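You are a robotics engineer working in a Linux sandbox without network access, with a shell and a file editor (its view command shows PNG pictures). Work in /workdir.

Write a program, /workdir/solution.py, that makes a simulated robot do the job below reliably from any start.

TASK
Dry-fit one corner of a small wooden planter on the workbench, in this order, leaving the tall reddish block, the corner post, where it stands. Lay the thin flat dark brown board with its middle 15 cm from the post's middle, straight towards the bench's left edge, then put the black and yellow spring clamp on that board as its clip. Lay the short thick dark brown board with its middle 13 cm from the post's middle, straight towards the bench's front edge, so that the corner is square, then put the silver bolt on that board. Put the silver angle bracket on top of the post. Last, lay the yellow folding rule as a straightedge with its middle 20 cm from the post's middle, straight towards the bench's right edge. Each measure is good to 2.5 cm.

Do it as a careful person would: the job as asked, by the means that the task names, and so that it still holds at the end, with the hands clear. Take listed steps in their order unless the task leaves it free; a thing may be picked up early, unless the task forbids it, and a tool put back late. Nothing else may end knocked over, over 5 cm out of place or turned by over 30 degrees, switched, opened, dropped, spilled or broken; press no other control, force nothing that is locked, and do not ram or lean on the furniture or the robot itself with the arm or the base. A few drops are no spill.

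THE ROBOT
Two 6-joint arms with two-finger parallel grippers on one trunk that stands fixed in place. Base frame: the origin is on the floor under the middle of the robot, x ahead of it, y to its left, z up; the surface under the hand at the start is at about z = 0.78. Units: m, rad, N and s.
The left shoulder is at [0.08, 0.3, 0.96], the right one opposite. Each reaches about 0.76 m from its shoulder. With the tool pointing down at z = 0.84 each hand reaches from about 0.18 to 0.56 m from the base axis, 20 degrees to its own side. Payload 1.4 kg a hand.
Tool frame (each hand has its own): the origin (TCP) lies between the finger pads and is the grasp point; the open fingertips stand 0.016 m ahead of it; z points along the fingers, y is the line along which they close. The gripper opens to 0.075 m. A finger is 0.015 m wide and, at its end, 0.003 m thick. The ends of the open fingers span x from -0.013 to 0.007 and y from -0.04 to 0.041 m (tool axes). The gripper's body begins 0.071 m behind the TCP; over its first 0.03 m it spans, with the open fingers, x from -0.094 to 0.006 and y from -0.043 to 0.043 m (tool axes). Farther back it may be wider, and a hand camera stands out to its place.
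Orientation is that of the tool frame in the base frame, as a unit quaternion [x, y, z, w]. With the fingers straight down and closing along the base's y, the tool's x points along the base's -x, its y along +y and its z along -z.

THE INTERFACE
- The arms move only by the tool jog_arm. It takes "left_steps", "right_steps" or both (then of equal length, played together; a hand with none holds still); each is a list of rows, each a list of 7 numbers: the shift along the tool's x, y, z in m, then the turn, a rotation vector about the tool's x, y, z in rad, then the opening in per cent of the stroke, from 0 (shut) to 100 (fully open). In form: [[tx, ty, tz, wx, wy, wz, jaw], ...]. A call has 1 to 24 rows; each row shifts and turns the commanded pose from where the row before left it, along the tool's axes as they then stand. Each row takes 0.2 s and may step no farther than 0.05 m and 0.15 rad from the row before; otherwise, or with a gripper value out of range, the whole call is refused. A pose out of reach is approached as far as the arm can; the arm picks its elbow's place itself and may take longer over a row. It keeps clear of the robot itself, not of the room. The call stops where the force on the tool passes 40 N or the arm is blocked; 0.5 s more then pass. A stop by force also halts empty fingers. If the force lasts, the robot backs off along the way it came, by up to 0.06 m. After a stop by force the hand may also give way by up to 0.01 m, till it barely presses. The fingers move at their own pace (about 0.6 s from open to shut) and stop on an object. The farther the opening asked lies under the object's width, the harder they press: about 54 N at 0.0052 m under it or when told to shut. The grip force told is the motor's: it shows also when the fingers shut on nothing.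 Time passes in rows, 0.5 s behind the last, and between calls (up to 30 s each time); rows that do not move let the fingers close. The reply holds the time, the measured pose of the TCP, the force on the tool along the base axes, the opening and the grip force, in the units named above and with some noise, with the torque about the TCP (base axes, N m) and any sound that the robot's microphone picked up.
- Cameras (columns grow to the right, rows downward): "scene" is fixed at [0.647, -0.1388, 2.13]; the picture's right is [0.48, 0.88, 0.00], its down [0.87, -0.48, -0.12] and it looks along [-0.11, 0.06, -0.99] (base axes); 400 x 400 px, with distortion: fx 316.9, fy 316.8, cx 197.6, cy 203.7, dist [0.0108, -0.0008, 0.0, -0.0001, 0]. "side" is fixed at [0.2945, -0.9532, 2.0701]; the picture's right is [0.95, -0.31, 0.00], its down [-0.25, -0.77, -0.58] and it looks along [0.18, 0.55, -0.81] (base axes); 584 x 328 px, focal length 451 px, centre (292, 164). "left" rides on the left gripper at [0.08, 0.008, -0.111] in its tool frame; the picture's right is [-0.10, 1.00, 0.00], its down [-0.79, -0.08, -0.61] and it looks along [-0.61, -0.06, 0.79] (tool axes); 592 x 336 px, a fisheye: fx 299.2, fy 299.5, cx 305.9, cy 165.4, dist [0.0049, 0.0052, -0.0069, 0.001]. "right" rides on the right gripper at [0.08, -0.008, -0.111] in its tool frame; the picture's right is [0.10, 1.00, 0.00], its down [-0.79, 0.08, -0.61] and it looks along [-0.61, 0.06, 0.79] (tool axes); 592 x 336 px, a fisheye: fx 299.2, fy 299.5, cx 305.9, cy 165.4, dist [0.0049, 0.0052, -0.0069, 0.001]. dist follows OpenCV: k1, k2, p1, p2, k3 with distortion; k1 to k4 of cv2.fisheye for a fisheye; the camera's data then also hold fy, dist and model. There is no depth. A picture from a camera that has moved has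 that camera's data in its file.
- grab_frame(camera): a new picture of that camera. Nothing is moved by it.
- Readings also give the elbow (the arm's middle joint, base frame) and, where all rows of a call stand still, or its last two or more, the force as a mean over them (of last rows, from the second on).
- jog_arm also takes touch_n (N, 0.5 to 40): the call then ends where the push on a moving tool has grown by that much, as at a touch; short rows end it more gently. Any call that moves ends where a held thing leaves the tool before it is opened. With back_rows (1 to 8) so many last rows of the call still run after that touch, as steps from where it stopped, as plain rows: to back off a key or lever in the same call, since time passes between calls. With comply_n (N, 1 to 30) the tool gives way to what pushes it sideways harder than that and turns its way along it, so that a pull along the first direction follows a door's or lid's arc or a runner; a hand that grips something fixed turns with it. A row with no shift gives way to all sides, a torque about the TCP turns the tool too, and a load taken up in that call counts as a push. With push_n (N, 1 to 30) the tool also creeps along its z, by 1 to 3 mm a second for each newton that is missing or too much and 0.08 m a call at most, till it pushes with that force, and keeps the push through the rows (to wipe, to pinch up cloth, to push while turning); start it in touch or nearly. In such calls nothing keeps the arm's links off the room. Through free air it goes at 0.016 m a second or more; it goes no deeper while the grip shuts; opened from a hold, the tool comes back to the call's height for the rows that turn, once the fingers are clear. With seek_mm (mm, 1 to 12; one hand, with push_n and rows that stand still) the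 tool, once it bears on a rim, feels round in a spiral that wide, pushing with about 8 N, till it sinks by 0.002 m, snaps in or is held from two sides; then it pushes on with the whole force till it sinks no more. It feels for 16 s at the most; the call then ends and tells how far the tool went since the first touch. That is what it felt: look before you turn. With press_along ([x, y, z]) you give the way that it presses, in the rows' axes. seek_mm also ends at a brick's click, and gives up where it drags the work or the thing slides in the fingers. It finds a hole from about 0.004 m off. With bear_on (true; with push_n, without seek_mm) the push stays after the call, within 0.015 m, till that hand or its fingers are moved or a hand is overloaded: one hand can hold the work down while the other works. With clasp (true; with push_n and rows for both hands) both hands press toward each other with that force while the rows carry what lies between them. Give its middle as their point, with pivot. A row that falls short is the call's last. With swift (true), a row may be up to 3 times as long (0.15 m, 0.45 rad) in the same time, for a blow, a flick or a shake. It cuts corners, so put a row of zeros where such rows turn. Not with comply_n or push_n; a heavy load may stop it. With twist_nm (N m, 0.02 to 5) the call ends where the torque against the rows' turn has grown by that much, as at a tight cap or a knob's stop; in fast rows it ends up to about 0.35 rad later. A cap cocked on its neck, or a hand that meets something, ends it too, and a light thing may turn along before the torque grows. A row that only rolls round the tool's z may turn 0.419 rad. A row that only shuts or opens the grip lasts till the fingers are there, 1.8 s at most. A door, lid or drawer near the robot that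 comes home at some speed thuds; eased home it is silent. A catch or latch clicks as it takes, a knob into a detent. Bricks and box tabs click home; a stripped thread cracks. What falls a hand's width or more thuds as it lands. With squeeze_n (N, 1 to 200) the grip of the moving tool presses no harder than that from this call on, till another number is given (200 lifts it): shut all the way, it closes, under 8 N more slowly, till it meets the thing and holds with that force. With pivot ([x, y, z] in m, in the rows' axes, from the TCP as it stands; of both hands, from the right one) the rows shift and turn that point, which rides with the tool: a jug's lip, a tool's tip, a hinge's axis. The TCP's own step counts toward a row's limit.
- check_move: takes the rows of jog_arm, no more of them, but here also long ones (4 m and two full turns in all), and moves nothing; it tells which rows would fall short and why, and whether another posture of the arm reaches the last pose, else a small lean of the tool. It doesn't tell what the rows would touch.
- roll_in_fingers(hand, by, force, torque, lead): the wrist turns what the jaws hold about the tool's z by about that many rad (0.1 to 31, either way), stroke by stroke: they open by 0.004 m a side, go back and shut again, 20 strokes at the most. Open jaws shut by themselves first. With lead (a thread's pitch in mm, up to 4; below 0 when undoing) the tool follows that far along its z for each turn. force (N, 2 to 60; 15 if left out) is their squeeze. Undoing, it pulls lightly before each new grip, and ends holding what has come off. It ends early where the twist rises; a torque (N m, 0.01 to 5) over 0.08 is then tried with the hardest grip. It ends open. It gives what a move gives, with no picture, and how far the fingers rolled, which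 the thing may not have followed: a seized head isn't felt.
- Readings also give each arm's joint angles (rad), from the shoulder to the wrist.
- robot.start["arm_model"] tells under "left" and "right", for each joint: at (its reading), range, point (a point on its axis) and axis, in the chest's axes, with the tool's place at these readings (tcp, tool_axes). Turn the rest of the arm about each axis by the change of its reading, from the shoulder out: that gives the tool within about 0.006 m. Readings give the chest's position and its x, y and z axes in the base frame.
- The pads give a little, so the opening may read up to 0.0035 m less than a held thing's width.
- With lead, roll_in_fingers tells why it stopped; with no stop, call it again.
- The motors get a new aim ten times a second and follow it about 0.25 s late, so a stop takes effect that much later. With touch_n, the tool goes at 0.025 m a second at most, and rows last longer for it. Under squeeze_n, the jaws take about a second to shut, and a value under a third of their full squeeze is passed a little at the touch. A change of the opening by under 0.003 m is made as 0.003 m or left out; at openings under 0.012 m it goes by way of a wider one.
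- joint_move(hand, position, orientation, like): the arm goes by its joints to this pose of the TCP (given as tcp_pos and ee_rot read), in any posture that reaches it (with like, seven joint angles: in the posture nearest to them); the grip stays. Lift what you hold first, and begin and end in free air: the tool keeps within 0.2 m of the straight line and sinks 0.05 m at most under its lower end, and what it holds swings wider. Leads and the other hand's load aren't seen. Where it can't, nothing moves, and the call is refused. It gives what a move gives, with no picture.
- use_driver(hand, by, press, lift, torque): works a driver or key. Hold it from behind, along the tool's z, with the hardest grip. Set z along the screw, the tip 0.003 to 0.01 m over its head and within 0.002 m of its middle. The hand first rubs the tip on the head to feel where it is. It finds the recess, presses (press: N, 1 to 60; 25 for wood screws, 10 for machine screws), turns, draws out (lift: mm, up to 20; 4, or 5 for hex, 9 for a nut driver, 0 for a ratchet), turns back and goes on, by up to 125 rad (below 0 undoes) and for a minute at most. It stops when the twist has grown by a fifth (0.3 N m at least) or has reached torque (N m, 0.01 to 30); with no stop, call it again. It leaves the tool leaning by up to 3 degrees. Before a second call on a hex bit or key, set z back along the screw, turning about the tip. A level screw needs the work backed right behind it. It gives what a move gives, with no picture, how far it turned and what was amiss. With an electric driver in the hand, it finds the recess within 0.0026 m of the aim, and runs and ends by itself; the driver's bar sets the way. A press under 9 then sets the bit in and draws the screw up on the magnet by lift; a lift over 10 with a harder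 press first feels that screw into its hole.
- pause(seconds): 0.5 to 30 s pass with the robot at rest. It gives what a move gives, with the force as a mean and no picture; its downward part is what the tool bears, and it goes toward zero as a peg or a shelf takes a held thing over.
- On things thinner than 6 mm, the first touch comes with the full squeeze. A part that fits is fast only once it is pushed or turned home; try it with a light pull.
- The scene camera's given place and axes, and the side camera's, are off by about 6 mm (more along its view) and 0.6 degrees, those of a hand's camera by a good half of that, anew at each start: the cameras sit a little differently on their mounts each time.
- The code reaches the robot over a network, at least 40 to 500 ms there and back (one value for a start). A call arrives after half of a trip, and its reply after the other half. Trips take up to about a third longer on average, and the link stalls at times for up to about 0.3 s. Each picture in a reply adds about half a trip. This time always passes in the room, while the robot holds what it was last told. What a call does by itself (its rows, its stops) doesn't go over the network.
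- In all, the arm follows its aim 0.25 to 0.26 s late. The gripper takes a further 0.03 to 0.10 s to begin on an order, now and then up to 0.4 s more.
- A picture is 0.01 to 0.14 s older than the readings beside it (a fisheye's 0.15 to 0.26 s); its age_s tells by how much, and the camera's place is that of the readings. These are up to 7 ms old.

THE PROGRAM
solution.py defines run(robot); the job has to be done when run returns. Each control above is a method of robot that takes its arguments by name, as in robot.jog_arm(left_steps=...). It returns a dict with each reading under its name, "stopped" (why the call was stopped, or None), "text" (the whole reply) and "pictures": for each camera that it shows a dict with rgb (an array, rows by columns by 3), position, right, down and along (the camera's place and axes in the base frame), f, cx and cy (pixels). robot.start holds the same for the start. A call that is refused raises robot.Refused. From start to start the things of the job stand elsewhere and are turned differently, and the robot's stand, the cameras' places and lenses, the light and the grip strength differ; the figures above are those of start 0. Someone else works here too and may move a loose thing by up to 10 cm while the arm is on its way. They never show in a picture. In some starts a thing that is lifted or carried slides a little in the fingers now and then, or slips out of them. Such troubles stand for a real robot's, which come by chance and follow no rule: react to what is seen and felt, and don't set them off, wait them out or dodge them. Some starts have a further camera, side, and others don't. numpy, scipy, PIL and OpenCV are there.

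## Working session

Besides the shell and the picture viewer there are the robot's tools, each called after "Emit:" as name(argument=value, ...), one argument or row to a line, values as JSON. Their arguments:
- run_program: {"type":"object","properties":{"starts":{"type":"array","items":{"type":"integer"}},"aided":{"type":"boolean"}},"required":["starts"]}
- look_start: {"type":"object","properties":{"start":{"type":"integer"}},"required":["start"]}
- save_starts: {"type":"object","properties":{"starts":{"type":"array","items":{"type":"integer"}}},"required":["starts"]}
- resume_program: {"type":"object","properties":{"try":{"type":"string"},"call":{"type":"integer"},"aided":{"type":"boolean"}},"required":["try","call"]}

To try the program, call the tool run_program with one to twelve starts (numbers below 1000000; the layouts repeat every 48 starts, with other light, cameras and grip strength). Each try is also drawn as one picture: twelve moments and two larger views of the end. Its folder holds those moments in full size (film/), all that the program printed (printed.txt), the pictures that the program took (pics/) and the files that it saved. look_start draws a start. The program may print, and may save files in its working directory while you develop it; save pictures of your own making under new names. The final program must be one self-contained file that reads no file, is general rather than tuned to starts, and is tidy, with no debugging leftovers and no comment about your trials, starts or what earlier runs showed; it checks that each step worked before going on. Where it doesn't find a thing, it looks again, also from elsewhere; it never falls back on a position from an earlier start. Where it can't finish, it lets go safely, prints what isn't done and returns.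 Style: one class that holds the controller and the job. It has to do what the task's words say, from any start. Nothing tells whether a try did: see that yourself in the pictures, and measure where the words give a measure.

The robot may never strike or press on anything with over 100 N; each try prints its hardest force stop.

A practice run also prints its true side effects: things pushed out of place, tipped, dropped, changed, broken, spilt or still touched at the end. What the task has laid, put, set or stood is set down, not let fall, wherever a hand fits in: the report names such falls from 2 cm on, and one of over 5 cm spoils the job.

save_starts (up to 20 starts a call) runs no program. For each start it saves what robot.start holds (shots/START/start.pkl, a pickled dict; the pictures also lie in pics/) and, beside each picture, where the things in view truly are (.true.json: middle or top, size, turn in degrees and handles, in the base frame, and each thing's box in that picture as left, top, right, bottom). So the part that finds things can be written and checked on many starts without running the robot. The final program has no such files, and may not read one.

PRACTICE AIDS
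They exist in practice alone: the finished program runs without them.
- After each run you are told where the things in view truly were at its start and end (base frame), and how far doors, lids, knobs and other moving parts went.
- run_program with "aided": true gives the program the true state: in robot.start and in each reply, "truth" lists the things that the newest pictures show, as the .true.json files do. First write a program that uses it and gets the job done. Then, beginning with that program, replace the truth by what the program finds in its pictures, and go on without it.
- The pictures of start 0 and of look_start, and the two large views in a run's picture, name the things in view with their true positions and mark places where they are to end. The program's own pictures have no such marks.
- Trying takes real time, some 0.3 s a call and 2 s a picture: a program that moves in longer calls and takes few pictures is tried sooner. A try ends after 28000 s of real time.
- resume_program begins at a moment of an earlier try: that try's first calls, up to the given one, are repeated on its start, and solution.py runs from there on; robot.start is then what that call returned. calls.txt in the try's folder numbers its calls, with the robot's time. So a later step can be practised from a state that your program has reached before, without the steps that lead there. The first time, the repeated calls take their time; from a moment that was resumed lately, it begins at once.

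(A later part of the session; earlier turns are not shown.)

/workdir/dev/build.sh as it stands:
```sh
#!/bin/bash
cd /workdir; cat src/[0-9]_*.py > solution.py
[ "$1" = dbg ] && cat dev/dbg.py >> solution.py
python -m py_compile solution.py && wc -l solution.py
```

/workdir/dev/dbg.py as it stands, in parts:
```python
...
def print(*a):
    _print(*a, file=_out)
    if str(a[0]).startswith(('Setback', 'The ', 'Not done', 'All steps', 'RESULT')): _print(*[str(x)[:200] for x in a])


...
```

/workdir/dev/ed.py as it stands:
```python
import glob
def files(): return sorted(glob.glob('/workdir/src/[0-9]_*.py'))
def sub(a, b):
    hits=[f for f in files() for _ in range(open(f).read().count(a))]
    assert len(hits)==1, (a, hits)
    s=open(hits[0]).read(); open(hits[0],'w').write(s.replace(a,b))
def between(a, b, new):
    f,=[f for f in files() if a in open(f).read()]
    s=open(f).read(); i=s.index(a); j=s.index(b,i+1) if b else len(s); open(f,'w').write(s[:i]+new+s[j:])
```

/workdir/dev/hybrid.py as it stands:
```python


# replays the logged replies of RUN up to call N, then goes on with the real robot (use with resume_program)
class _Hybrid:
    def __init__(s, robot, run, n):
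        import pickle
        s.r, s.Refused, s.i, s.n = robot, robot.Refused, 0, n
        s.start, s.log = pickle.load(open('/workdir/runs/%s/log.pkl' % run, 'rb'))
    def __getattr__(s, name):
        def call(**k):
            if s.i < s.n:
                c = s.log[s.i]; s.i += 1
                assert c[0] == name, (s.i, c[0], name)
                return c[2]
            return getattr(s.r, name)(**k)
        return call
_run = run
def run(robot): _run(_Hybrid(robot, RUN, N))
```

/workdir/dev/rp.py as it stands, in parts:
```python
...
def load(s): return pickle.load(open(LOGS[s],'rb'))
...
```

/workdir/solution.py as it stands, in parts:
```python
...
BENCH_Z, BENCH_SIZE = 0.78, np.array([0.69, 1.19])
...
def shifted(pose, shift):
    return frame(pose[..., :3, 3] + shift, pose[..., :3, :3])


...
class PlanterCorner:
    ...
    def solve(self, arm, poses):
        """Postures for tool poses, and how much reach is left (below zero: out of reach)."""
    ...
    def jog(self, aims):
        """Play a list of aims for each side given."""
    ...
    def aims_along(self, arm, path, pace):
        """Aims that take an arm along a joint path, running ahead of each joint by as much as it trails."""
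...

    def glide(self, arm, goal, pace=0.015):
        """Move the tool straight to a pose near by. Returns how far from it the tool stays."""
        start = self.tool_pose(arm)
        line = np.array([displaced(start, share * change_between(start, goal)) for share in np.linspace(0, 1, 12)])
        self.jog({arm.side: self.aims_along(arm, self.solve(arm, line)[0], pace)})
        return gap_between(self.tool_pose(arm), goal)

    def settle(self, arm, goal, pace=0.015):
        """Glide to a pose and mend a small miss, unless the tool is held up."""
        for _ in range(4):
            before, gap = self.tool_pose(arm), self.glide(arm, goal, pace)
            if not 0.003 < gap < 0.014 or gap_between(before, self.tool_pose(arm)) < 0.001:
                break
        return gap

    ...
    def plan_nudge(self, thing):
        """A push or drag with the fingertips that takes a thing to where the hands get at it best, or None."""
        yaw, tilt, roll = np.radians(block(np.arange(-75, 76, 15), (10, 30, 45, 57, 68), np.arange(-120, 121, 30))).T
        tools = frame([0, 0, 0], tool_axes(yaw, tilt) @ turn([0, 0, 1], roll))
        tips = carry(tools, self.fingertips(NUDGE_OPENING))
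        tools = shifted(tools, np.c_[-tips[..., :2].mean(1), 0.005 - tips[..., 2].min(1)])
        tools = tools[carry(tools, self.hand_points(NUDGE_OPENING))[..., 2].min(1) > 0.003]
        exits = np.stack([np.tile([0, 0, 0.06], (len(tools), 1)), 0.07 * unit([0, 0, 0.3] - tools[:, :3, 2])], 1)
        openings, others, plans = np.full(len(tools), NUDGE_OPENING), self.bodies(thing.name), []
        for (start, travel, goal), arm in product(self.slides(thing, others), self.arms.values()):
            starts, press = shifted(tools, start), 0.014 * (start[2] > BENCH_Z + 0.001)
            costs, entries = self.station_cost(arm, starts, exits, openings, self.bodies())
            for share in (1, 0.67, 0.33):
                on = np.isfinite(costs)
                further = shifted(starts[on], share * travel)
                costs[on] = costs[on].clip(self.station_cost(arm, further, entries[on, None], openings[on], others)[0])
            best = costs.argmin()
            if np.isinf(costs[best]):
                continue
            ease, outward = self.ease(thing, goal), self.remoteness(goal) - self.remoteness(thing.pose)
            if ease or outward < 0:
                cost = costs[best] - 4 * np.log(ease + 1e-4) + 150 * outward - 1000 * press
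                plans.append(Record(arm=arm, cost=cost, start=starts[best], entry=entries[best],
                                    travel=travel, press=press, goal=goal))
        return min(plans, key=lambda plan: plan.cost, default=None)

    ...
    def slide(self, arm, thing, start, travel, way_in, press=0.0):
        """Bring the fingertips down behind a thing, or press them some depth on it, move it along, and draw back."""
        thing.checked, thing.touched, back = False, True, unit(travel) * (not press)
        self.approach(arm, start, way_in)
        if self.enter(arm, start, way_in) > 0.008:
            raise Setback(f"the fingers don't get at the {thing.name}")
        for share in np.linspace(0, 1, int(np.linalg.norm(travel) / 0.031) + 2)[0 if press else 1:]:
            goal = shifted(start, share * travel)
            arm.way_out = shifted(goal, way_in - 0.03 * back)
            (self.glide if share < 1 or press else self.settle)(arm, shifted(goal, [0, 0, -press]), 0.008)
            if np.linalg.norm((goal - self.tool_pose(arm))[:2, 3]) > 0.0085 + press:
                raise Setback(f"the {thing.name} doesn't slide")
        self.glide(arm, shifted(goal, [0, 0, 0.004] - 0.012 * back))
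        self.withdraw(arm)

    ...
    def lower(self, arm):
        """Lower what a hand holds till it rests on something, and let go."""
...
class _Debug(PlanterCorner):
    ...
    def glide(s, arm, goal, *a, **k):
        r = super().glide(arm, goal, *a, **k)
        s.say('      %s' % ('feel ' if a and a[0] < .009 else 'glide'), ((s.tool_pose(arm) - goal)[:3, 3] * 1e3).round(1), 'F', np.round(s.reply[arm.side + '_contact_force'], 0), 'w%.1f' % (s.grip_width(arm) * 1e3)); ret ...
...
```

```bash
cd /workdir && cat src/2_shapes.py
```

```text
def plank(length, width, height, colour):
    """A model: its coloured convex parts, its grips (a point, the way to close, the width), and its
    marks, which are points that show fine detail, each followed by six plain points round it."""
    spots = np.linspace(-1, 1, 9) * min(length / 2 - 0.014, 0.066)
    grips = [((x, 0, 0), way, span) for x in spots for way, span in (((0, 1, 0), width), ((0, 0, 1), height))]
    return [(block(*np.outer([length, width, height], [-0.5, 0.5])), colour)], grips, []


def spring_clamp():
    parts = [(block((0.059, 0.078), (-0.0065, 0.0065), (-0.011, 0.011)), YELLOW)]
    for sign in (-1, 1):
        spine = [(x, sign * y, 0) for x, y in
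                 ((0.066, 0.011), (0.048, 0.019), (0.008, 0.021), (-0.026, 0.0255), (-0.066, 0.036))]
        parts.append((rod((-0.028, 0.0365 * sign, 0), (-0.074, 0.04 * sign, 0), 0.0075, 0.012), YELLOW))
        parts += [(rod(start, end, 0.007, 0.012), BLACK) for start, end in zip(spine, spine[1:])]
    handles = [((-0.045, 0.0355 * sign, 0), (0.14 * sign, 0.99, 0), 0.016) for sign in (-1, 1)]
    return parts, [((0.018, 0, 0), (0, 1, 0), 0.057)] + handles, []


def bolt():
    parts = [(rod((-0.029, 0, 0), (-0.021, 0, 0), 0.0098, 0.0098, 6), SILVER),
             (rod((-0.021, 0, -0.0005), (0.029, 0, -0.003), 0.005, 0.005), SILVER)]
    beyond = block((-0.042, 0.042), (0,), (-0.006,))
    marks = [[(x, 0, 0), *beyond, *block((x - 0.006, x + 0.006), (-0.019, 0.019), (-0.006,))]
             for x in np.linspace(-0.024, 0.024, 5)]
    return parts, [((-0.003, 0, -0.0015), (0, 1, 0), 0.01), ((0, 0, -0.002), (1, 0, 0), 0.058)], marks


def angle_bracket():
    parts = [(block((-0.027, 0.03), (-0.02, 0.02), (0, 0.003)), SILVER),
             (block((-0.03, -0.027), (-0.02, 0.02), (0, 0.06)), SILVER)]
    grips = [((-0.0285, 0, 0.042), (1, 0, 0), 0.003), ((0.012, 0, 0.0015), (0, 0, 1), 0.003),
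             ((-0.0285, 0, 0.036), (0, 1, 0), 0.04), ((-0.0285, 0, 0.016), (0, 1, 0), 0.04)]
    ring = 0.007 * np.array([(0, 0)] + [(np.cos(angle), np.sin(angle)) for angle in np.arange(0.5, 6) * np.pi / 3])
    holes = (np.array([(0.024, -0.008), (0.038, 0.008), (0.052, -0.008)])[:, None] + ring).reshape(-1, 2)
    marks = [(along - 0.03, across, 0.002) for along, across in holes]
    marks += [(-0.0285, across, along) for along, across in holes]
    return parts, grips, marks


# The directions for which it is worked out what a thing hides of itself.
SIGHT_LINES = unit(block(np.arange(-5.9, 6.2), np.arange(-5.8, 6.3), (2.1, 4.7, 11.3)))

# Each thing's parts and grips, and the rotation vectors of the ways in which it may lie.
AS_IS, ON_SIDE, ON_OTHER_SIDE = (0, 0, 0), (np.pi / 2, 0, 0), (-np.pi / 2, 0, 0)
ON_OTHER_LEG, AS_ROOF = (np.pi / 2 ** 0.5, 0, np.pi / 2 ** 0.5), (0, 3 * np.pi / 4, 0)
MODELS = {
    "thin board": (plank(0.16, 0.06, 0.02, WALNUT), [AS_IS, ON_SIDE]),
    "post": (plank(0.1, 0.08, 0.13, CHERRY), [AS_IS]),
    "thick board": (plank(0.11, 0.05, 0.04, WALNUT), [AS_IS, ON_SIDE]),
    "rule": (plank(0.233, 0.017, 0.034, YELLOW), [AS_IS, ON_SIDE]),
    "clamp": (spring_clamp(), [AS_IS]),
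    "bracket": (angle_bracket(), [AS_IS, ON_OTHER_LEG, ON_SIDE, ON_OTHER_SIDE, AS_ROOF]),
    "bolt": (bolt(), [AS_IS]),
}

# The job in its order. A thing goes on another one, or on the bench at an offset from the
# post (ahead, to the left) with its length along that offset.
STEPS = {"thin board": (0.0, 0.15), "clamp": "thin board", "thick board": (-0.13, 0.0),
         "bolt": "thick board", "bracket": "post", "rule": (0.0, -0.2)}

# The score of a fit that shows a thing beyond doubt in one close view.
PROOF = {**dict.fromkeys(MODELS, 0.38), "bracket": 0.41, "bolt": 0.52}

# The point of a thing that goes over the middle of the one it is put on.
SEATS = {"clamp": (0.0, 0.013), "bolt": (-0.003, 0.0), "bracket": (-0.003, 0.0)}

# Where the left hand goes to look over the bench (the right one mirrored): x, y, z, turn, tilt.
LOOKOUTS = [(0.4, 0.28, 0.97, -0.17, 0.0), (0.47, 0.26, 0.975, -1.66, 0.09),
            (0.41, 0.1, 0.98, 0.96, 0.09), (0.52, 0.18, 0.98, -0.35, 0.42)]


class Setback(Exception):
    """A move didn't go as planned, so the bench has to be looked at again."""


class PlanterCorner:
    """The controller and the job."""

    def __init__(self, robot):
        self.robot, self.reply = robot, robot.start
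        self.random = np.random.default_rng(0)
        self.calibration, self.doubt = np.zeros(len(SPREAD)), np.diag(SPREAD ** 2)
        self.arms = {side: self.build_arm(side) for side in SIDES}
        self.things = {name: self.build_thing(name) for name in MODELS}
        rows, columns = np.indices(MAP_SHAPE) * MAP_CELL
        self.cells = np.dstack([rows + MAP_ORIGIN[0], columns + MAP_ORIGIN[1], 0 * rows + BENCH_Z])
        self.overhead = self.given_pose(robot.start["pictures"]["scene"])
        self.trunk = self.crate(np.eye(4), (-0.3, -0.37, 0), (0.11, 0.37, 0.93))
        self.bench = self.map = self.scene = None
        self.clutter, self.done = [], set()

    # ------------------------------------------------------------------ shapes

    def build_thing(self, name):
        """A thing's record. It is upset if it may lie another way up, fallen if it has left the fingers,
        and stuck if no way was found to carry it."""
        model, ways = MODELS[name]
        shapes = [self.build_shape(*model, way) for way in ways]
        return Record(name=name, shapes=shapes, shape=shapes[0], pose=None, checked=False, touched=False,
                      upset=False, fallen=False, stuck=False, moves=0, looks=0, misses=[])

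    def build_shape(self, parts, grips, marks, way):
        """A thing lying one way, with its origin under its middle."""
        rotation = Rotation.from_rotvec(way).as_matrix()
        corners = np.vstack([part for part, _ in parts]) @ rotation.T
        low, high = corners.min(0), corners.max(0)
        move = frame([*-(low + high)[:2] / 2, -low[2]], rotation)
        parts = [(carry(move, part), colour) for part, colour in parts]
        shape = Record(parts=parts, size=high - low, edges=self.edge_samples(parts),
                       boxes=np.array([[part.min(0), part.max(0)] for part, _ in parts]),
                       marks=carry(move, np.reshape(marks, (-1, 7, 3))), period=np.pi if len(parts) == 1 else 2 * np.pi)
        shape.edges_shown = self.unhidden(parts, shape.edges.points, 0.004)
        shape.marks_shown = self.unhidden(parts, shape.marks[:, 0], 0.012)
        shape.skin = np.vstack([shape.edges.points[::2]] + [
            block(*[np.arange(start + 0.008, end - 0.004, 0.014) for start, end in box.T[:2]], box[:1, 2])
            for box in shape.boxes])
        shape.grasps = self.build_grasps(shape, [(carry(move, [point])[0], rotation @ closing, width)
                                                 for point, closing, width in grips])
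        return shape

    @staticmethod
    def edge_samples(parts):
        """Points along the parts' edges, with the faces that meet there."""
        hulls, found = [ConvexHull(part) for part, _ in parts], []
        spacing = np.clip(np.ptp(np.vstack([part for part, _ in parts]), axis=0).max() / 18, 0.003, 0.008)
        for hull, (part, colour) in zip(hulls, parts):
            for face, neighbours in enumerate(hull.neighbors):
                for other in neighbours[neighbours > face]:
                    first, second = hull.equations[[face, other], :3]
                    if first @ second > 0.99:
                        continue
                    start, end = part[np.intersect1d(hull.simplices[face], hull.simplices[other])]
                    length = np.linalg.norm(end - start)
                    count = int(np.ceil(length / spacing))
                    for point in start + np.outer((np.arange(count) + 0.5) / count, end - start):
                        if not any((rest.equations @ [*point, 1]).max() < 0.001 for rest in hulls if rest is not hull):
                            found.append((point, (end - start) / count, first, second, colour))
        return Record(**dict(zip(("points", "steps", "first", "second", "colours"), map(np.array, zip(*found)))))

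    @staticmethod
    def unhidden(parts, points, depth):
        """For each sight line, which of some points the parts cover by less than some depth."""
        shown = True
        for part, _ in parts:
            planes = ConvexHull(part).equations
            rates = (SIGHT_LINES @ planes[:, :3].T)[:, None]
            crossings = -(points @ planes[:, :3].T + planes[:, 3] + 0.0005) / rates
            enters, leaves = np.where(rates < 0, crossings, 0).max(2), np.where(rates > 0, crossings, np.inf).min(2)
            shown &= leaves < enters.clip(depth)
        return shown

    def build_grasps(self, shape, grips):
        """Ways to take a thing, in its own frame: the tool's pose as it closes and once it holds."""
        index, flip, tilt, lean, skew, spare, depth = block(
            range(len(grips)), (0, np.pi), np.radians(np.arange(-24, 61, 6)), np.arange(-4, 5) * 0.15,
            np.arange(-3, 4) * 0.3, (0.034, 0.014), (0.016, 0.006)).T
        points, closing, widths = (np.array(column)[index.astype(int)] for column in zip(*grips))
        openings = np.minimum(widths + spare + 0.02 * np.hypot(skew, lean), STROKE)
        floor = np.clip(0.25 * points[:, 2] - 0.0005, 0.001, 0.004) + 0.0075 * np.abs(np.sin(tilt))
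        room = (points[:, 2] - floor - openings / 2 * np.abs(np.sin(lean))) / np.cos(tilt)
        beyond = np.minimum(depth, room)
        swing = np.abs(skew) * (shape.size[0] / 2 + np.abs(points[:, 0]))
        aligns = (np.abs(lean) < 0.31) & (np.abs(tilt * lean) < 0.065) & (skew * lean == 0)
        aligns &= swing <= 0.045 * (widths < 0.045)
        aligns |= (widths < 0.005) & (np.hypot(lean, skew / 1.5) < 0.7)
        costs = (2 * (tilt - 0.1) ** 2 + (np.hypot(*points.T[:2]) / 0.045) ** 2 + 14 * np.abs(lean) + 8 * np.abs(skew)
                 + 1.5 * (spare < 0.02) + 1.5 * (depth < 0.01) + 1.5 * (np.abs(closing[:, 0]) > 0.9)
                 + 40 * np.abs(skew) * (widths > 0.0195))
        yaw = np.arctan2(closing[:, 1], closing[:, 0]) - np.pi / 2 + flip
        poses, holds = (frame(points, axes) @ frame(np.c_[0 * yaw + 0.0015, 0 * yaw, beyond - FINGER[0, 0]])
                        for axes in (tool_axes(yaw + skew, tilt, lean), tool_axes(yaw, tilt)))
        usable = aligns & (np.abs(closing[:, 2]) < 0.1) & (widths < 0.065) & (room > 0.012 * (depth < 0.01))
        hand = carry(poses[usable], self.hand_points(openings[usable])).astype(np.float32)
        free = (hand[..., 2].min(1) > 0) & (hand[:, -CAMERA_POINTS:, 2].min(1) > 0.008)
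        free &= self.distance(shape.boxes, hand).min(1) > 0.003
        usable[usable] = free
        return Record(poses=poses[usable], holds=holds[usable], widths=widths[usable], openings=openings[usable],
                      costs=costs[usable], exits=self.exits_from(shape, poses[usable], hand[free]))

    def exits_from(self, shape, poses, hand):
        """For each grasp, the shifts straight up and back along the fingers that take the hand clear of the thing."""
        outline = np.array([[shape.boxes[:, 0].min(0), shape.boxes[:, 1].max(0)]])
        exits = []
        for ways in (np.tile([0, 0, 1.0], (len(poses), 1)), unit([0, 0, 0.3] - poses[:, :3, 2])):
            lengths = np.full((len(poses), 1), 0.035)
            for _ in range(8):
                lengths[self.distance(outline, hand + (ways * lengths)[:, None]).min(1) < 0.016] += 0.008
            exits.append(ways * lengths)
        return np.stack(exits, 1)

    @staticmethod
    def hand_points(opening):
        """Points on the fingers, the gripper's body and last the camera, in the tool frame."""
        depths = np.array([0.016, 0.008, 0, -0.012, -0.025, -0.04, -0.054, -0.068])
        rears, thicknesses = (np.interp(-depths, -FINGER[:, 0], FINGER[:, column]) for column in (1, 2))
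        fingers = np.vstack([block(np.linspace(rear, FINGER_FRONT, int((FINGER_FRONT - rear) / 0.02) + 2),
                                   (-thick, -1e-6, 1e-6, thick), (z,))
                             for z, rear, thick in zip(depths, rears, thicknesses)])
        body = block(np.linspace(-0.096, 0.006, 5), np.linspace(-0.043, 0.043, 4), (-0.07, -0.097))
        stalk, camera = block((0.02, 0.045), (0,), (-0.12,)), block((0.07, 0.1), (-0.022, 0.022), (-0.105, -0.138))
        points = np.vstack([fingers, body, stalk, camera])
        outward = np.sign(points) * [0, 0.5, 0] * (np.arange(len(points)) < len(fingers))[:, None]
        return points + np.multiply.outer(opening, outward)

    def fingertips(self, opening):
        points = self.hand_points(opening)
        return points[points[:, 2] == FINGER[0, 0]]

    def arm_spheres(self, arm, joints, opening):
        """Spheres that cover an arm from its elbow on, the wrist's first."""
        tool, places = self.chain(arm, joints)
        wrist = carry(tool, [arm.wrist + [0, 0, 0.045], arm.wrist])
        shares = np.linspace(0, 1, 6)[:, None]
        forearm = places[..., 3:4, :] * (1 - shares) + places[..., 2:3, :] * shares
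        hand = carry(tool, self.hand_points(opening))
        radii = np.r_[0.04, 0.05, 0.05, [0.045] * 5, np.zeros(hand.shape[-2])]
        return np.concatenate([wrist, forearm, hand], -2), radii

    @staticmethod
    def distance(boxes, points):
        """How far points lie outside the nearest of some boxes."""
        nearest = np.inf
        for low, high in boxes:
            x, y, z = (np.maximum(low[k] - points[..., k], points[..., k] - high[k]) for k in range(3))
            outside = np.sqrt(np.maximum(x, 0) ** 2 + np.maximum(y, 0) ** 2 + np.maximum(z, 0) ** 2)
            nearest = np.minimum(nearest, outside + np.minimum(np.maximum(np.maximum(x, y), z), 0))
        return nearest

    def clearance(self, points, bodies, radii=0.0):
        """For each of many sets of points, the gap to the nearest body, up to 6 cm."""
        gaps = np.full(len(points), 0.06)
        low, high = (points - np.reshape(radii, (-1, 1))).min(1), (points + np.reshape(radii, (-1, 1))).max(1)
        for body in bodies:
            corners = carry(body.pose, block(*np.c_[body.shape.boxes[:, 0].min(0), body.shape.boxes[:, 1].max(0)]))
            near = np.maximum(corners.min(0) - high, low - corners.max(0)).max(1) < gaps
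            if near.any():
                local = (points[near] - body.pose[:3, 3]) @ body.pose[:3, :3]
                gaps[near] = np.minimum(gaps[near], (self.distance(body.shape.boxes, local) - radii).min(1))
        return gaps

    @staticmethod
    def crate(pose, low, high):
        return Record(name="obstacle", pose=pose, shape=Record(boxes=np.array([[low, high]], float)))

    def bodies(self, *left_out):
        """All that is known to stand on the bench, but for the things named."""
        return [thing for thing in self.things.values()
                if thing.pose is not None and thing.name not in left_out] + self.clutter

    def on_bench(self, points, margin):
        low, high = self.bench
        return ((points[..., :2] > low + margin) & (points[..., :2] < high - margin)).all(-1)
```

```bash
cd /workdir && grep -n "NUDGE" -A14 runs/029_start38/log.txt | head -80; sed -n 180,196p runs/029_start38/calls.txt | cut -c1-250; cat dev/q12.py; cat dev/q13.py
```

```text
175:[179 429s] NUDGE bracket right from [ 0.74  -0.043] to [ 0.647 -0.081] turn13 travel [-0.092 -0.038  0.   ] z [ 0.8   0.46 -0.37] x [ 0.5  -0.87 -0.  ] cost-32
176-The bracket is nudged at call 179
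177-[183 470s]    look right reg [ 2.4 -2.5  0.7] h115
178-[184 472s]       glide [1.3 0.3 2.6] F [0. 1. 1.] w13.3
179-[185 477s]       feel  [0.  1.5 2.3] F [-10.  -4.   4.] w13.3
180-[186 479s]       feel  [ 3.5 -1.1  9.3] F [-8. -3.  6.] w13.3
181-[187 482s]       feel  [ 3.5  2.2 10.9] F [ 9.  3. -4.] w13.3
182-[188 484s]       feel  [5.1 0.2 9.2] F [ 4.  2. -2.] w13.3
183-[189 486s]       feel  [3.2 2.2 9.4] F [ 7.  2. -5.] w13.3
184-[190 488s]       feel  [ 2.7 -0.5  8.8] F [ 5.  3. -3.] w13.3
185-[191 490s]       glide [-2.6 -0.7 -5.4] F [ 3.  1. -4.] w13.3
186-[192 492s]       glide [-0.1 -0.7  1.8] F [ 4.  3. -2.] w13.3
187-[196 502s] survey thin *(1 -2 2d) post*(5 3 1d) thick*(-0 -0 0d) rule*(-0 2 0d) clamp*(3 -1 1d) brack(-89 -37 12d) bolt*(4 1 174d)
188-[199 510s]    look right reg [ 0.7 -2.5 -1. ] h136
189-[199 510s]    fit bracket 0.24/1.00 was (-78 -57 112d) now (-78 -57 112d)
--
211:[227 622s] NUDGE bracket right from [ 0.734 -0.044] to [ 0.642 -0.082] turn12 travel [-0.092 -0.038  0.   ] z [ 0.8   0.46 -0.37] x [ 0.5  -0.87 -0.  ] cost-32
212-The bracket is nudged at call 227
213-[230 640s]    look right reg [ 0.1 -0.8 -1.1] h111
214-[231 642s]       glide [ 0.1 -1.1 -2.4] F [ 3.  2. -3.] w13.3
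215-[232 647s]       feel  [1.5 0.2 2.6] F [-6. -3.  3.] w13.3
216-[233 649s]       feel  [3.9 1.2 9.1] F [-6. -3.  3.] w13.3
217-[234 652s]       feel  [4.2 1.4 9.4] F [10.  3. -4.] w13.3
218-[235 654s]       feel  [2.9 0.6 7.8] F [ 5.  3. -3.] w13.3
219-[236 656s]       feel  [2.7 1.1 7.5] F [ 4.  2. -2.] w13.3
220-[237 658s]       feel  [1.6 0.4 6.9] F [ 4.  1. -3.] w13.3
221-[238 660s]       glide [-1.2 -1.  -2.9] F [ 2.  1. -5.] w13.3
222-[239 663s]       glide [ 1.8 -2.7  0.4] F [ 6.  3. -5.] w13.3
223-[243 671s] survey thin *(4 -1 2d) post*(3 2 -2d) thick*(2 1 0d) rule*(2 3 0d) clamp*(5 0 1d) brack(-83 -34 9d) bolt*(7 2 174d)
224-[246 679s]    look right reg [ 1.  -2.5 -1.8] h139
225-[246 679s]    fit bracket 0.26/1.00 was (-52 -36 -172d) now (-52 -36 -173d)
--
246:[271 788s] NUDGE bracket right from [ 0.726 -0.047] to [ 0.634 -0.085] turn12 travel [-0.092 -0.038  0.   ] z [ 0.9   0.24 -0.37] x [ 0.26 -0.97 -0.  ] cost-34
247-The bracket is nudged at call 271
248-[274 804s]    look right reg [ 0.5 -1.4 -2.7] h110
249-[275 806s]       glide [-0.7  1.5  0. ] F [-2. -1. -2.] w12.6
250-[276 812s]       feel  [1.8 0.5 4.9] F [-9. -4.  3.] w12.6
251-[277 813s]       feel  [1.1 0.1 2.8] F [-1.  0.  1.] w12.6
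252-[278 814s]       feel  [1.7 3.3 8. ] F [-6. -2.  4.] w12.6
253-[279 817s]       feel  [3.4 2.5 8.6] F [ 8.  4. -5.] w12.6
254-[280 820s]       feel  [1.7 1.  6.8] F [ 5.  2. -2.] w12.6
255-[281 822s]       feel  [2.4 1.1 5. ] F [ 4.  2. -3.] w12.6
256-[282 824s]       feel  [1.5 2.2 5.3] F [ 5.  2. -3.] w12.6
257-[283 825s]       glide [-0.9 -2.4 -1.1] F [ 4.  2. -3.] w12.6
258-[284 828s]       glide [0.6 0.1 1.8] F [ 5.  3. -4.] w12.6
259-[288 836s] survey thin *(1 -2 2d) post*(6 3 -1d) thick*(-1 -0 0d) rule*(-1 2 0d) clamp*(2 -1 1d) brack(-87 -35 9d) bolt*(4 1 174d)
260-[291 844s]    look right reg [ 0.7 -0.6 -0.7] h136
180 465.7 s jog_arm
181 468.3 s jog_arm
182 469.6 s pause
183 469.9 s grab_frame
184 471.6 s jog_arm
185 477.0 s jog_arm
186 478.7 s jog_arm
187 481.5 s jog_arm
188 483.9 s jog_arm
189 486.1 s jog_arm
190 488.3 s jog_arm
191 489.7 s jog_arm
192 492.5 s jog_arm
193 498.3 s jog_arm
194 501.8 s jog_arm
195 502.1 s grab_frame
196 502.5 s grab_frame
from p1 import *
setup(38)
for n in ('thin board','thick board'): job.things[n].pose=job.target(n); job.done.add(n)
job.things['clamp'].pose=flat_pose(.741,.275,.80,0); job.things['bolt'].pose=flat_pose(.611,.125,.82,0); job.done|={'clamp','bolt'}
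th=job.things['bracket']; bodies=job.surroundings(th); arm=job.arms['right']
for across,z in ((0,.042),(.011,.049),(-.011,.049),(.013,.051)):
    pt=carry(th.pose,[(-.0285,across,z)])[0]
    yaw,tilt,roll=np.radians(block(np.arange(10,70,4),np.arange(48,80,3),np.arange(-45,46,5))).T
    axes=tool_axes(yaw,tilt)@turn([0,0,1],roll)
    T=frame(pt+0*yaw[:,None],axes)@frame([.0015,0,.006-.016])
    q,r=job.solve(arm,T); hand=carry(T,job.hand_points(.037))
    low=hand[:,-8:,2].min(1)-.78; n=th.pose[:3,0]; mis=np.degrees(np.arccos(np.abs(axes[:,:,1]@n))); up=np.degrees(np.arcsin(axes[:,2,1]))
    gap=job.clearance(hand,[th])
    print(across,z,pt.round(3))
    for lim,uplim in ((35,12),(45,12),(50,20),(55,30)):
        ok=(low>.008)&(mis<lim)&(np.abs(up)<uplim)&(gap>.003); i=np.flatnonzero(ok)[r[ok].argmax()]
        print('   mis<%d up<%d: reach %.0f yaw %.0f tilt %.0f roll %.0f mis %.0f up %.0f low %.0f'%(lim,uplim,r[i]*1e3,*np.degrees([yaw[i],tilt[i],roll[i]]),mis[i],up[i],low[i]*1e3))
from q9 import *
setup(38)
for n in ('thin board','thick board'): job.things[n].pose=job.target(n); job.done.add(n)
job.things['clamp'].pose=flat_pose(.741,.275,.80,0); job.things['bolt'].pose=flat_pose(.611,.125,.82,0); job.done|={'clamp','bolt'}
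th=job.things['bracket']; t0=time.time(); p=job.plan_nudge(th); print(time.time()-t0,p.arm.side,p.cost,p.press,p.travel,p.start.round(3),p.goal[:2,3],np.degrees(yaw_of(p.goal)),job.ease(th,p.goal),job.solve(p.arm,p.start))
```

```bash
cd /workdir && PYTHONPATH=dev python - <<'E'
from ed import *
sub('''    def glide(self, arm, goal, pace=0.015):
        """Move the tool straight to a pose near by. Returns how far from it the tool stays."""
''','''    def glide(self, arm, goal, pace=0.015, press=0.0):
        """Move the tool straight to a pose near by, aiming some depth lower. Returns how far from it the tool stays."""
''')
sub('''        self.jog({arm.side: self.aims_along(arm, self.solve(arm, line)[0], pace)})
''','''        self.jog({arm.side: shifted(self.aims_along(arm, self.solve(arm, line)[0], pace), [0, 0, -press])})
''')
sub('''            (self.glide if share < 1 or press else self.settle)(arm, shifted(goal, [0, 0, -press]), 0.008)
''','''            if share < 1 or press:
                self.glide(arm, goal, 0.008, press)
            else:
                self.settle(arm, goal, 0.008)
''')
sub("0.014 * (start[2] > BENCH_Z + 0.001)","0.018 * (start[2] > BENCH_Z + 0.001)")
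E
dev/build.sh dbg; cat dev/hybrid.py >> solution.py; echo "RUN, N = '028_start38', 179" >> solution.py
```

```text
1862 solution.py
```

Emit:
resume_program(
  try="028_start38",
  call=179,
  aided=true,
)

```text
start 38: the program ran to its end; ended at 2557 s after 569 calls; force stops 0; side effects: none; picture: runs/030_start38/film.png
truly, at the start (base frame, m): walnut offcut middle [0.421, 0.263, 0.79], turned -90.0 degrees; workbench top top [0.71, 0.16, 0.78], turned -90.0 degrees; spring clamp middle [0.51, 0.183, 0.792], turned -97.0 degrees; walnut offcut middle [0.451, 0.02, 0.8], turned 0.0 degrees; bolt middle [0.556, -0.09, 0.789], turned 22.0 degrees; angle bracket middle [0.736, -0.046, 0.81], turned 156.0 degrees; cherry block middle [0.741, 0.125, 0.845], turned -90.0 degrees; folding rule middle [0.57, -0.279, 0.797], turned -90.0 degrees; left bench drawer middle [0.575, 0.422, 0.645], slid to 0.0 (shut 0.0, open 0.36); right bench drawer middle [0.575, -0.103, 0.645], slid to 0.0 (shut 0.0, open 0.36); wood screw middle [0.75, 0.402, 0.809], turned -48.0 degrees; peg holder middle [0.744, 0.47, 0.826], turned -85.0 degrees; pencil middle [0.801, -0.38, 0.784], turned -90.0 degrees; wood screw middle [0.738, 0.538, 0.809], turned -85.0 degrees
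truly, at the end (base frame, m): walnut offcut middle [0.743, 0.278, 0.79], turned -90.0 degrees; workbench top top [0.71, 0.16, 0.78], turned -90.0 degrees; spring clamp middle [0.75, 0.268, 0.812], turned -178.0 degrees; walnut offcut middle [0.612, 0.128, 0.8], turned 0.0 degrees; bolt middle [0.614, 0.131, 0.829], turned 29.0 degrees; angle bracket middle [0.747, -0.042, 0.81], turned 153.0 degrees; cherry block middle [0.741, 0.125, 0.845], turned -90.0 degrees; folding rule middle [0.57, -0.279, 0.797], turned -90.0 degrees
truly, parts that move: left bench drawer slides from 0 (shut) to 360 (open) mm: 0 at the start, 0 to 0 on the way, 0 at the end; right bench drawer slides from 0 (shut) to 360 (open) mm: 0 at the start, 0 to 0 on the way, 0 at the end; clamp screw turns from 0 (shut) to 360 (open) degrees: -0 at the start, -0 to -0 on the way, -0 at the end; clamp pad slides from -18 (shut) to 120 (open) mm: -0 at the start, -0 to -0 on the way, -0 at the end
The bracket is nudged at call 179
The bracket isn't where it seemed to be.
The bracket is nudged at call 229
The bracket isn't where it seemed to be.
The bracket is nudged at call 281
The bracket isn't where it seemed to be.
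The bracket is nudged at call 336
The bracket isn't where it seemed to be.
The bracket is nudged at call 393
The bracket isn't where it seemed to be.
The bracket is nudged at call 440
The bracket isn't where it seemed to be.
The bracket is nudged at call 495
The bracket isn't where it seemed to be.
The bracket is nudged at call 552
The bracket isn't where it seemed to be.
The bracket is nudged at call 594
The bracket isn't where it seemed to be.
The bracket is nudged at call 641
The bracket isn't where it seemed to be.
The bracket is nudged at call 689
The bracket isn't where it seemed to be.
Not done: bracket, rule.
RESULT post 0 | thin  2,3,0d,h20 clamp 7,-10,z22 thick 1,3,0d,h40 bolt 2,3,z29 brack 6,-167,z-35 rule -171,-204,0d,h34
```

```bash
cd /workdir; grep -n "NUDGE" -A13 runs/030_start38/log.txt | head -64 | cut -c1-220; grep "NUDGE" runs/030_start38/log.txt | cut -c1-200
```

```text
175:[179 429s] NUDGE bracket right from [ 0.74  -0.043] to [ 0.647 -0.081] turn13 travel [-0.092 -0.038  0.   ] z [ 0.8   0.46 -0.37] x [ 0.5  -0.87 -0.  ] cost-36
176-The bracket is nudged at call 179
177-[183 470s]    look right reg [ 2.2 -2.4  1.2] h116
178-[184 472s]       glide [-1.   0.9 -4.1] F [-4. -2.  2.] w13.3
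179-[185 473s]       glide [ 0.  -1.3 -2. ] F [ 5.  3. -3.] w13.3
180-[186 478s]       feel  [0.3 1.4 3.8] F [-6. -3.  2.] w13.3
181-[187 479s]       feel  [ 0.  -0.3 -1.6] F [-8. -3.  4.] w13.3
182-[188 480s]       feel  [ 3.6  0.8 -3.5] F [-4. -1.  2.] w13.3
183-[189 483s]       feel  [ 4.6  2.8 -4.6] F [ 7.  2. -2.] w13.3
184-[190 486s]       feel  [ 3.7 -1.5 -4.4] F [ 8.  4. -4.] w13.3
185-[191 488s]       feel  [ 5.4  3.2 -4. ] F [ 4.  2. -2.] w13.3
186-[192 491s]       feel  [ 4.6 -1.1 -4.6] F [ 6.  4. -4.] w13.3
187-[193 492s]       glide [-4.1 -0.9 -6.5] F [ 3.  1. -4.] w13.3
188-[194 495s]       glide [-0.7 -0.6 -0.6] F [ 3.  2. -3.] w13.3
--
221:[229 640s] NUDGE bracket right from [ 0.739 -0.043] to [ 0.647 -0.081] turn13 travel [-0.092 -0.038  0.   ] z [ 0.8   0.46 -0.37] x [ 0.5  -0.87 -0.  ] cost-36
222-The bracket is nudged at call 229
223-[232 656s]    look right reg [-0.2 -0.  -0.1] h110
224-[233 658s]       glide [-0.7 -0.7 -2.4] F [-8. -4.  2.] w13.3
225-[234 663s]       feel  [0.9 0.6 3.3] F [-6. -3.  2.] w13.3
226-[235 664s]       feel  [-0.2  0.2 -2.4] F [ 6.  1. -0.] w13.3
227-[236 666s]       feel  [ 2.4 -0.3 -3.1] F [-4. -2.  4.] w13.3
228-[237 668s]       feel  [ 5.4  0.8 -3.9] F [10.  5. -4.] w13.3
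229-[238 671s]       feel  [ 4.   3.3 -3.3] F [ 6.  2. -3.] w13.3
230-[239 673s]       feel  [ 5.  -1.  -5.3] F [ 4.  2. -1.] w13.3
231-[240 675s]       feel  [ 4.2  2.9 -3.3] F [ 4.  2. -0.] w13.3
232-[241 677s]       glide [-3.9 -4.  -8.5] F [ 2.  1. -3.] w13.3
233-[242 680s]       glide [ 0.6 -1.7 -0.6] F [ 3.  1. -2.] w13.3
234-[246 689s] survey thin *(4 -1 2d) post*(3 2 -1d) thick*(2 1 0d) rule*(2 3 0d) clamp*(5 0 1d) brack(-92 -37 13d) bolt*(7 2 174d)
--
259:[281 824s] NUDGE bracket right from [ 0.74  -0.043] to [ 0.648 -0.081] turn13 travel [-0.092 -0.038  0.   ] z [ 0.8   0.46 -0.37] x [ 0.5  -0.87 -0.  ] cost-36
260-The bracket is nudged at call 281
261-[284 840s]    look right reg [-0.8  1.  -1.5] h109
262-[285 842s]       glide [0.3 1.7 3.6] F [ 4.  2. -1.] w12.6
263-[286 844s]       glide [ 1.8 -1.3  4.5] F [2. 1. 1.] w12.6
264-[287 845s]       glide [-1.   0.1 -2.4] F [-1. -1.  2.] w12.6
265-[288 850s]       feel  [ 0.3 -0.6 -0.2] F [-11.  -5.   5.] w12.6
266-[289 851s]       feel  [ 3.6  1.7 -5.5] F [-6. -4.  4.] w12.6
267-[290 854s]       feel  [ 5.5  0.8 -5.2] F [ 6.  2. -2.] w12.6
268-[291 857s]       feel  [ 2.9  2.1 -5.7] F [ 5.  2. -1.] w12.6
269-[292 859s]       feel  [ 3.6 -0.2 -5.2] F [ 5.  2. -1.] w12.6
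270-[293 861s]       feel  [ 2.6  1.7 -6.8] F [ 4.  2. -4.] w12.6
271-[294 863s]       glide [-0.2 -2.  -0.8] F [ 3.  2. -2.] w12.6
272-[295 866s]       glide [-0.3  0.2  1.3] F [ 3.  2. -3.] w12.6
--
299:[336 1015s] NUDGE bracket right from [ 0.743 -0.041] to [ 0.651 -0.079] turn13 travel [-0.092 -0.038  0.   ] z [ 0.8   0.46 -0.37] x [ 0.5  -0.87 -0.  ] cost-35
300-The bracket is nudged at call 336
301-[339 1030s]    look right reg [ 0.2 -1.5 -0.1] h115
302-[340 1032s]       glide [ 1.  -0.   3.3] F [-2. -1.  2.] w13.0
303-[341 1034s]       glide [-0.3 -0.9 -2.7] F [-4. -3.  2.] w13.0
304-[342 1039s]       feel  [2.4 1.3 1.7] F [-8. -4.  4.] w13.0
305-[343 1040s]       feel  [2.  0.7 2.5] F [ 6.  2. -4.] w13.0
306-[344 1042s]       feel  [1.3 0.4 0.2] F [ 4.  2. -2.] w13.0
307-[345 1043s]       feel  [ 2.1  1.9 -2.7] F [-4. -1.  2.] w13.0
308-[346 1046s]       feel  [ 6.3  2.  -2.5] F [ 6.  2. -2.] w13.0
309-[347 1048s]       feel  [ 5.2  2.  -3. ] F [ 8.  4. -3.] w13.0
310-[348 1050s]       feel  [ 5.4  0.8 -4.6] F [ 4.  1. -2.] w13.0
311-[349 1053s]       feel  [ 3.9  1.7 -3.9] F [ 5.  2. -2.] w13.0
312-[350 1054s]       glide [-4.4 -2.6 -8.9] F [ 1.  1. -3.] w13.0
--
340:[393 1216s] NUDGE bracket right from [ 0.743 -0.041] to [ 0.651 -0.079] turn13 travel [-0.092 -0.038  0.   ] z [ 0.8   0.46 -0.37] x [ 0.5  -0.87 -0.  ] cost-35
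341-The bracket is nudged at call 393
342-[396 1231s]    look right reg [-0.6  0.2 -1.9] h108
343-[397 1233s]       glide [ 0.8 -0.7  0.4] F [ 2.  2. -2.] w13.3
[179 429s] NUDGE bracket right from [ 0.74  -0.043] to [ 0.647 -0.081] turn13 travel [-0.092 -0.038  0.   ] z [ 0.8   0.46 -0.37] x [ 0.5  -0.87 -0.  ] cost-36
[229 640s] NUDGE bracket right from [ 0.739 -0.043] to [ 0.647 -0.081] turn13 travel [-0.092 -0.038  0.   ] z [ 0.8   0.46 -0.37] x [ 0.5  -0.87 -0.  ] cost-36
[281 824s] NUDGE bracket right from [ 0.74  -0.043] to [ 0.648 -0.081] turn13 travel [-0.092 -0.038  0.   ] z [ 0.8   0.46 -0.37] x [ 0.5  -0.87 -0.  ] cost-36
[336 1015s] NUDGE bracket right from [ 0.743 -0.041] to [ 0.651 -0.079] turn13 travel [-0.092 -0.038  0.   ] z [ 0.8   0.46 -0.37] x [ 0.5  -0.87 -0.  ] cost-35
[393 1216s] NUDGE bracket right from [ 0.743 -0.041] to [ 0.651 -0.079] turn13 travel [-0.092 -0.038  0.   ] z [ 0.8   0.46 -0.37] x [ 0.5  -0.87 -0.  ] cost-35
[440 1401s] NUDGE bracket right from [ 0.744 -0.04 ] to [ 0.652 -0.078] turn13 travel [-0.092 -0.038  0.   ] z [ 0.8   0.46 -0.37] x [ 0.5  -0.87 -0.  ] cost-35
[495 1592s] NUDGE bracket right from [ 0.748 -0.04 ] to [ 0.656 -0.078] turn13 travel [-0.092 -0.038  0.   ] z [ 0.8   0.46 -0.37] x [ 0.5  -0.87 -0.  ] cost-34
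[552 1800s] NUDGE bracket right from [ 0.749 -0.04 ] to [ 0.657 -0.078] turn13 travel [-0.092 -0.038  0.   ] z [ 0.8   0.46 -0.37] x [ 0.5  -0.87 -0.  ] cost-34
[594 1975s] NUDGE bracket right from [ 0.748 -0.04 ] to [ 0.656 -0.078] turn13 travel [-0.092 -0.038  0.   ] z [ 0.8   0.46 -0.37] x [ 0.5  -0.87 -0.  ] cost-34
[641 2160s] NUDGE bracket right from [ 0.749 -0.04 ] to [ 0.657 -0.078] turn13 travel [-0.092 -0.038  0.   ] z [ 0.8   0.46 -0.37] x [ 0.5  -0.87 -0.  ] cost-34
[689 2346s] NUDGE bracket right from [ 0.75  -0.039] to [ 0.658 -0.077] turn13 travel [-0.092 -0.038  0.   ] z [ 0.8   0.46 -0.37] x [ 0.5  -0.87 -0.  ] cost-34
```

```bash
cd /workdir && python - <<'E'
import pickle, numpy as np
for run in ('029','030'):
    start, log = pickle.load(open(f'runs/{run}_start38/log.pkl','rb'))
    last=None
    print(run)
    for i,(n,k,o) in enumerate(log):
        for t in o.get('truth',[]) or []:
            if t['name']=='angle bracket':
                c=(tuple(np.round(t['centre'],3)),round(t['yaw']))
                if c!=last: print('  ',i+1,n,c); last=c
E
```

```text
029
   1 jog_arm ((np.float64(0.736), np.float64(-0.046), np.float64(0.81)), 156)
   186 jog_arm ((np.float64(0.737), np.float64(-0.046), np.float64(0.81)), 156)
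   187 jog_arm ((np.float64(0.731), np.float64(-0.047), np.float64(0.81)), 158)
   233 jog_arm ((np.float64(0.732), np.float64(-0.047), np.float64(0.81)), 158)
   234 jog_arm ((np.float64(0.726), np.float64(-0.049), np.float64(0.81)), 160)
   235 jog_arm ((np.float64(0.722), np.float64(-0.05), np.float64(0.81)), 161)
   278 jog_arm ((np.float64(0.723), np.float64(-0.05), np.float64(0.81)), 160)
   279 jog_arm ((np.float64(0.718), np.float64(-0.052), np.float64(0.81)), 163)
   280 jog_arm ((np.float64(0.715), np.float64(-0.053), np.float64(0.81)), 164)
   335 jog_arm ((np.float64(0.733), np.float64(-0.039), np.float64(0.822)), 135)
   336 jog_arm ((np.float64(0.678), np.float64(-0.078), np.float64(0.84)), 135)
   337 jog_arm ((np.float64(0.683), np.float64(-0.076), np.float64(0.852)), 135)
   338 jog_arm ((np.float64(0.59), np.float64(-0.003), np.float64(0.843)), 91)
   341 jog_arm ((np.float64(0.589), np.float64(-0.002), np.float64(0.844)), 91)
   342 jog_arm ((np.float64(0.592), np.float64(-0.001), np.float64(0.812)), 90)
   344 jog_arm ((np.float64(0.591), np.float64(-0.001), np.float64(0.81)), 93)
   358 jog_arm ((np.float64(0.591), np.float64(-0.001), np.float64(0.81)), 91)
   359 jog_arm ((np.float64(0.591), np.float64(-0.003), np.float64(0.855)), 91)
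   360 jog_arm ((np.float64(0.712), np.float64(0.136), np.float64(0.986)), 69)
   363 jog_arm ((np.float64(0.712), np.float64(0.136), np.float64(0.987)), 69)
   364 jog_arm ((np.float64(0.711), np.float64(0.137), np.float64(0.985)), 69)
   365 jog_arm ((np.float64(0.71), np.float64(0.138), np.float64(0.989)), 69)
   366 jog_arm ((np.float64(0.71), np.float64(0.139), np.float64(0.982)), 70)
   367 jog_arm ((np.float64(0.73), np.float64(0.131), np.float64(0.94)), 69)
   368 jog_arm ((np.float64(0.733), np.float64(0.131), np.float64(0.94)), 69)
   369 jog_arm ((np.float64(0.731), np.float64(0.131), np.float64(0.94)), 69)
   370 jog_arm ((np.float64(0.73), np.float64(0.131), np.float64(0.94)), 69)
030
   1 jog_arm ((np.float64(0.736), np.float64(-0.046), np.float64(0.81)), 156)
   188 jog_arm ((np.float64(0.738), np.float64(-0.045), np.float64(0.81)), 155)
   189 jog_arm ((np.float64(0.735), np.float64(-0.046), np.float64(0.81)), 156)
   236 jog_arm ((np.float64(0.736), np.float64(-0.046), np.float64(0.81)), 156)
   289 jog_arm ((np.float64(0.739), np.float64(-0.044), np.float64(0.81)), 155)
   346 jog_arm ((np.float64(0.74), np.float64(-0.044), np.float64(0.81)), 155)
   447 jog_arm ((np.float64(0.745), np.float64(-0.043), np.float64(0.81)), 153)
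   600 jog_arm ((np.float64(0.746), np.float64(-0.042), np.float64(0.81)), 153)
   649 jog_arm ((np.float64(0.747), np.float64(-0.042), np.float64(0.81)), 153)
```

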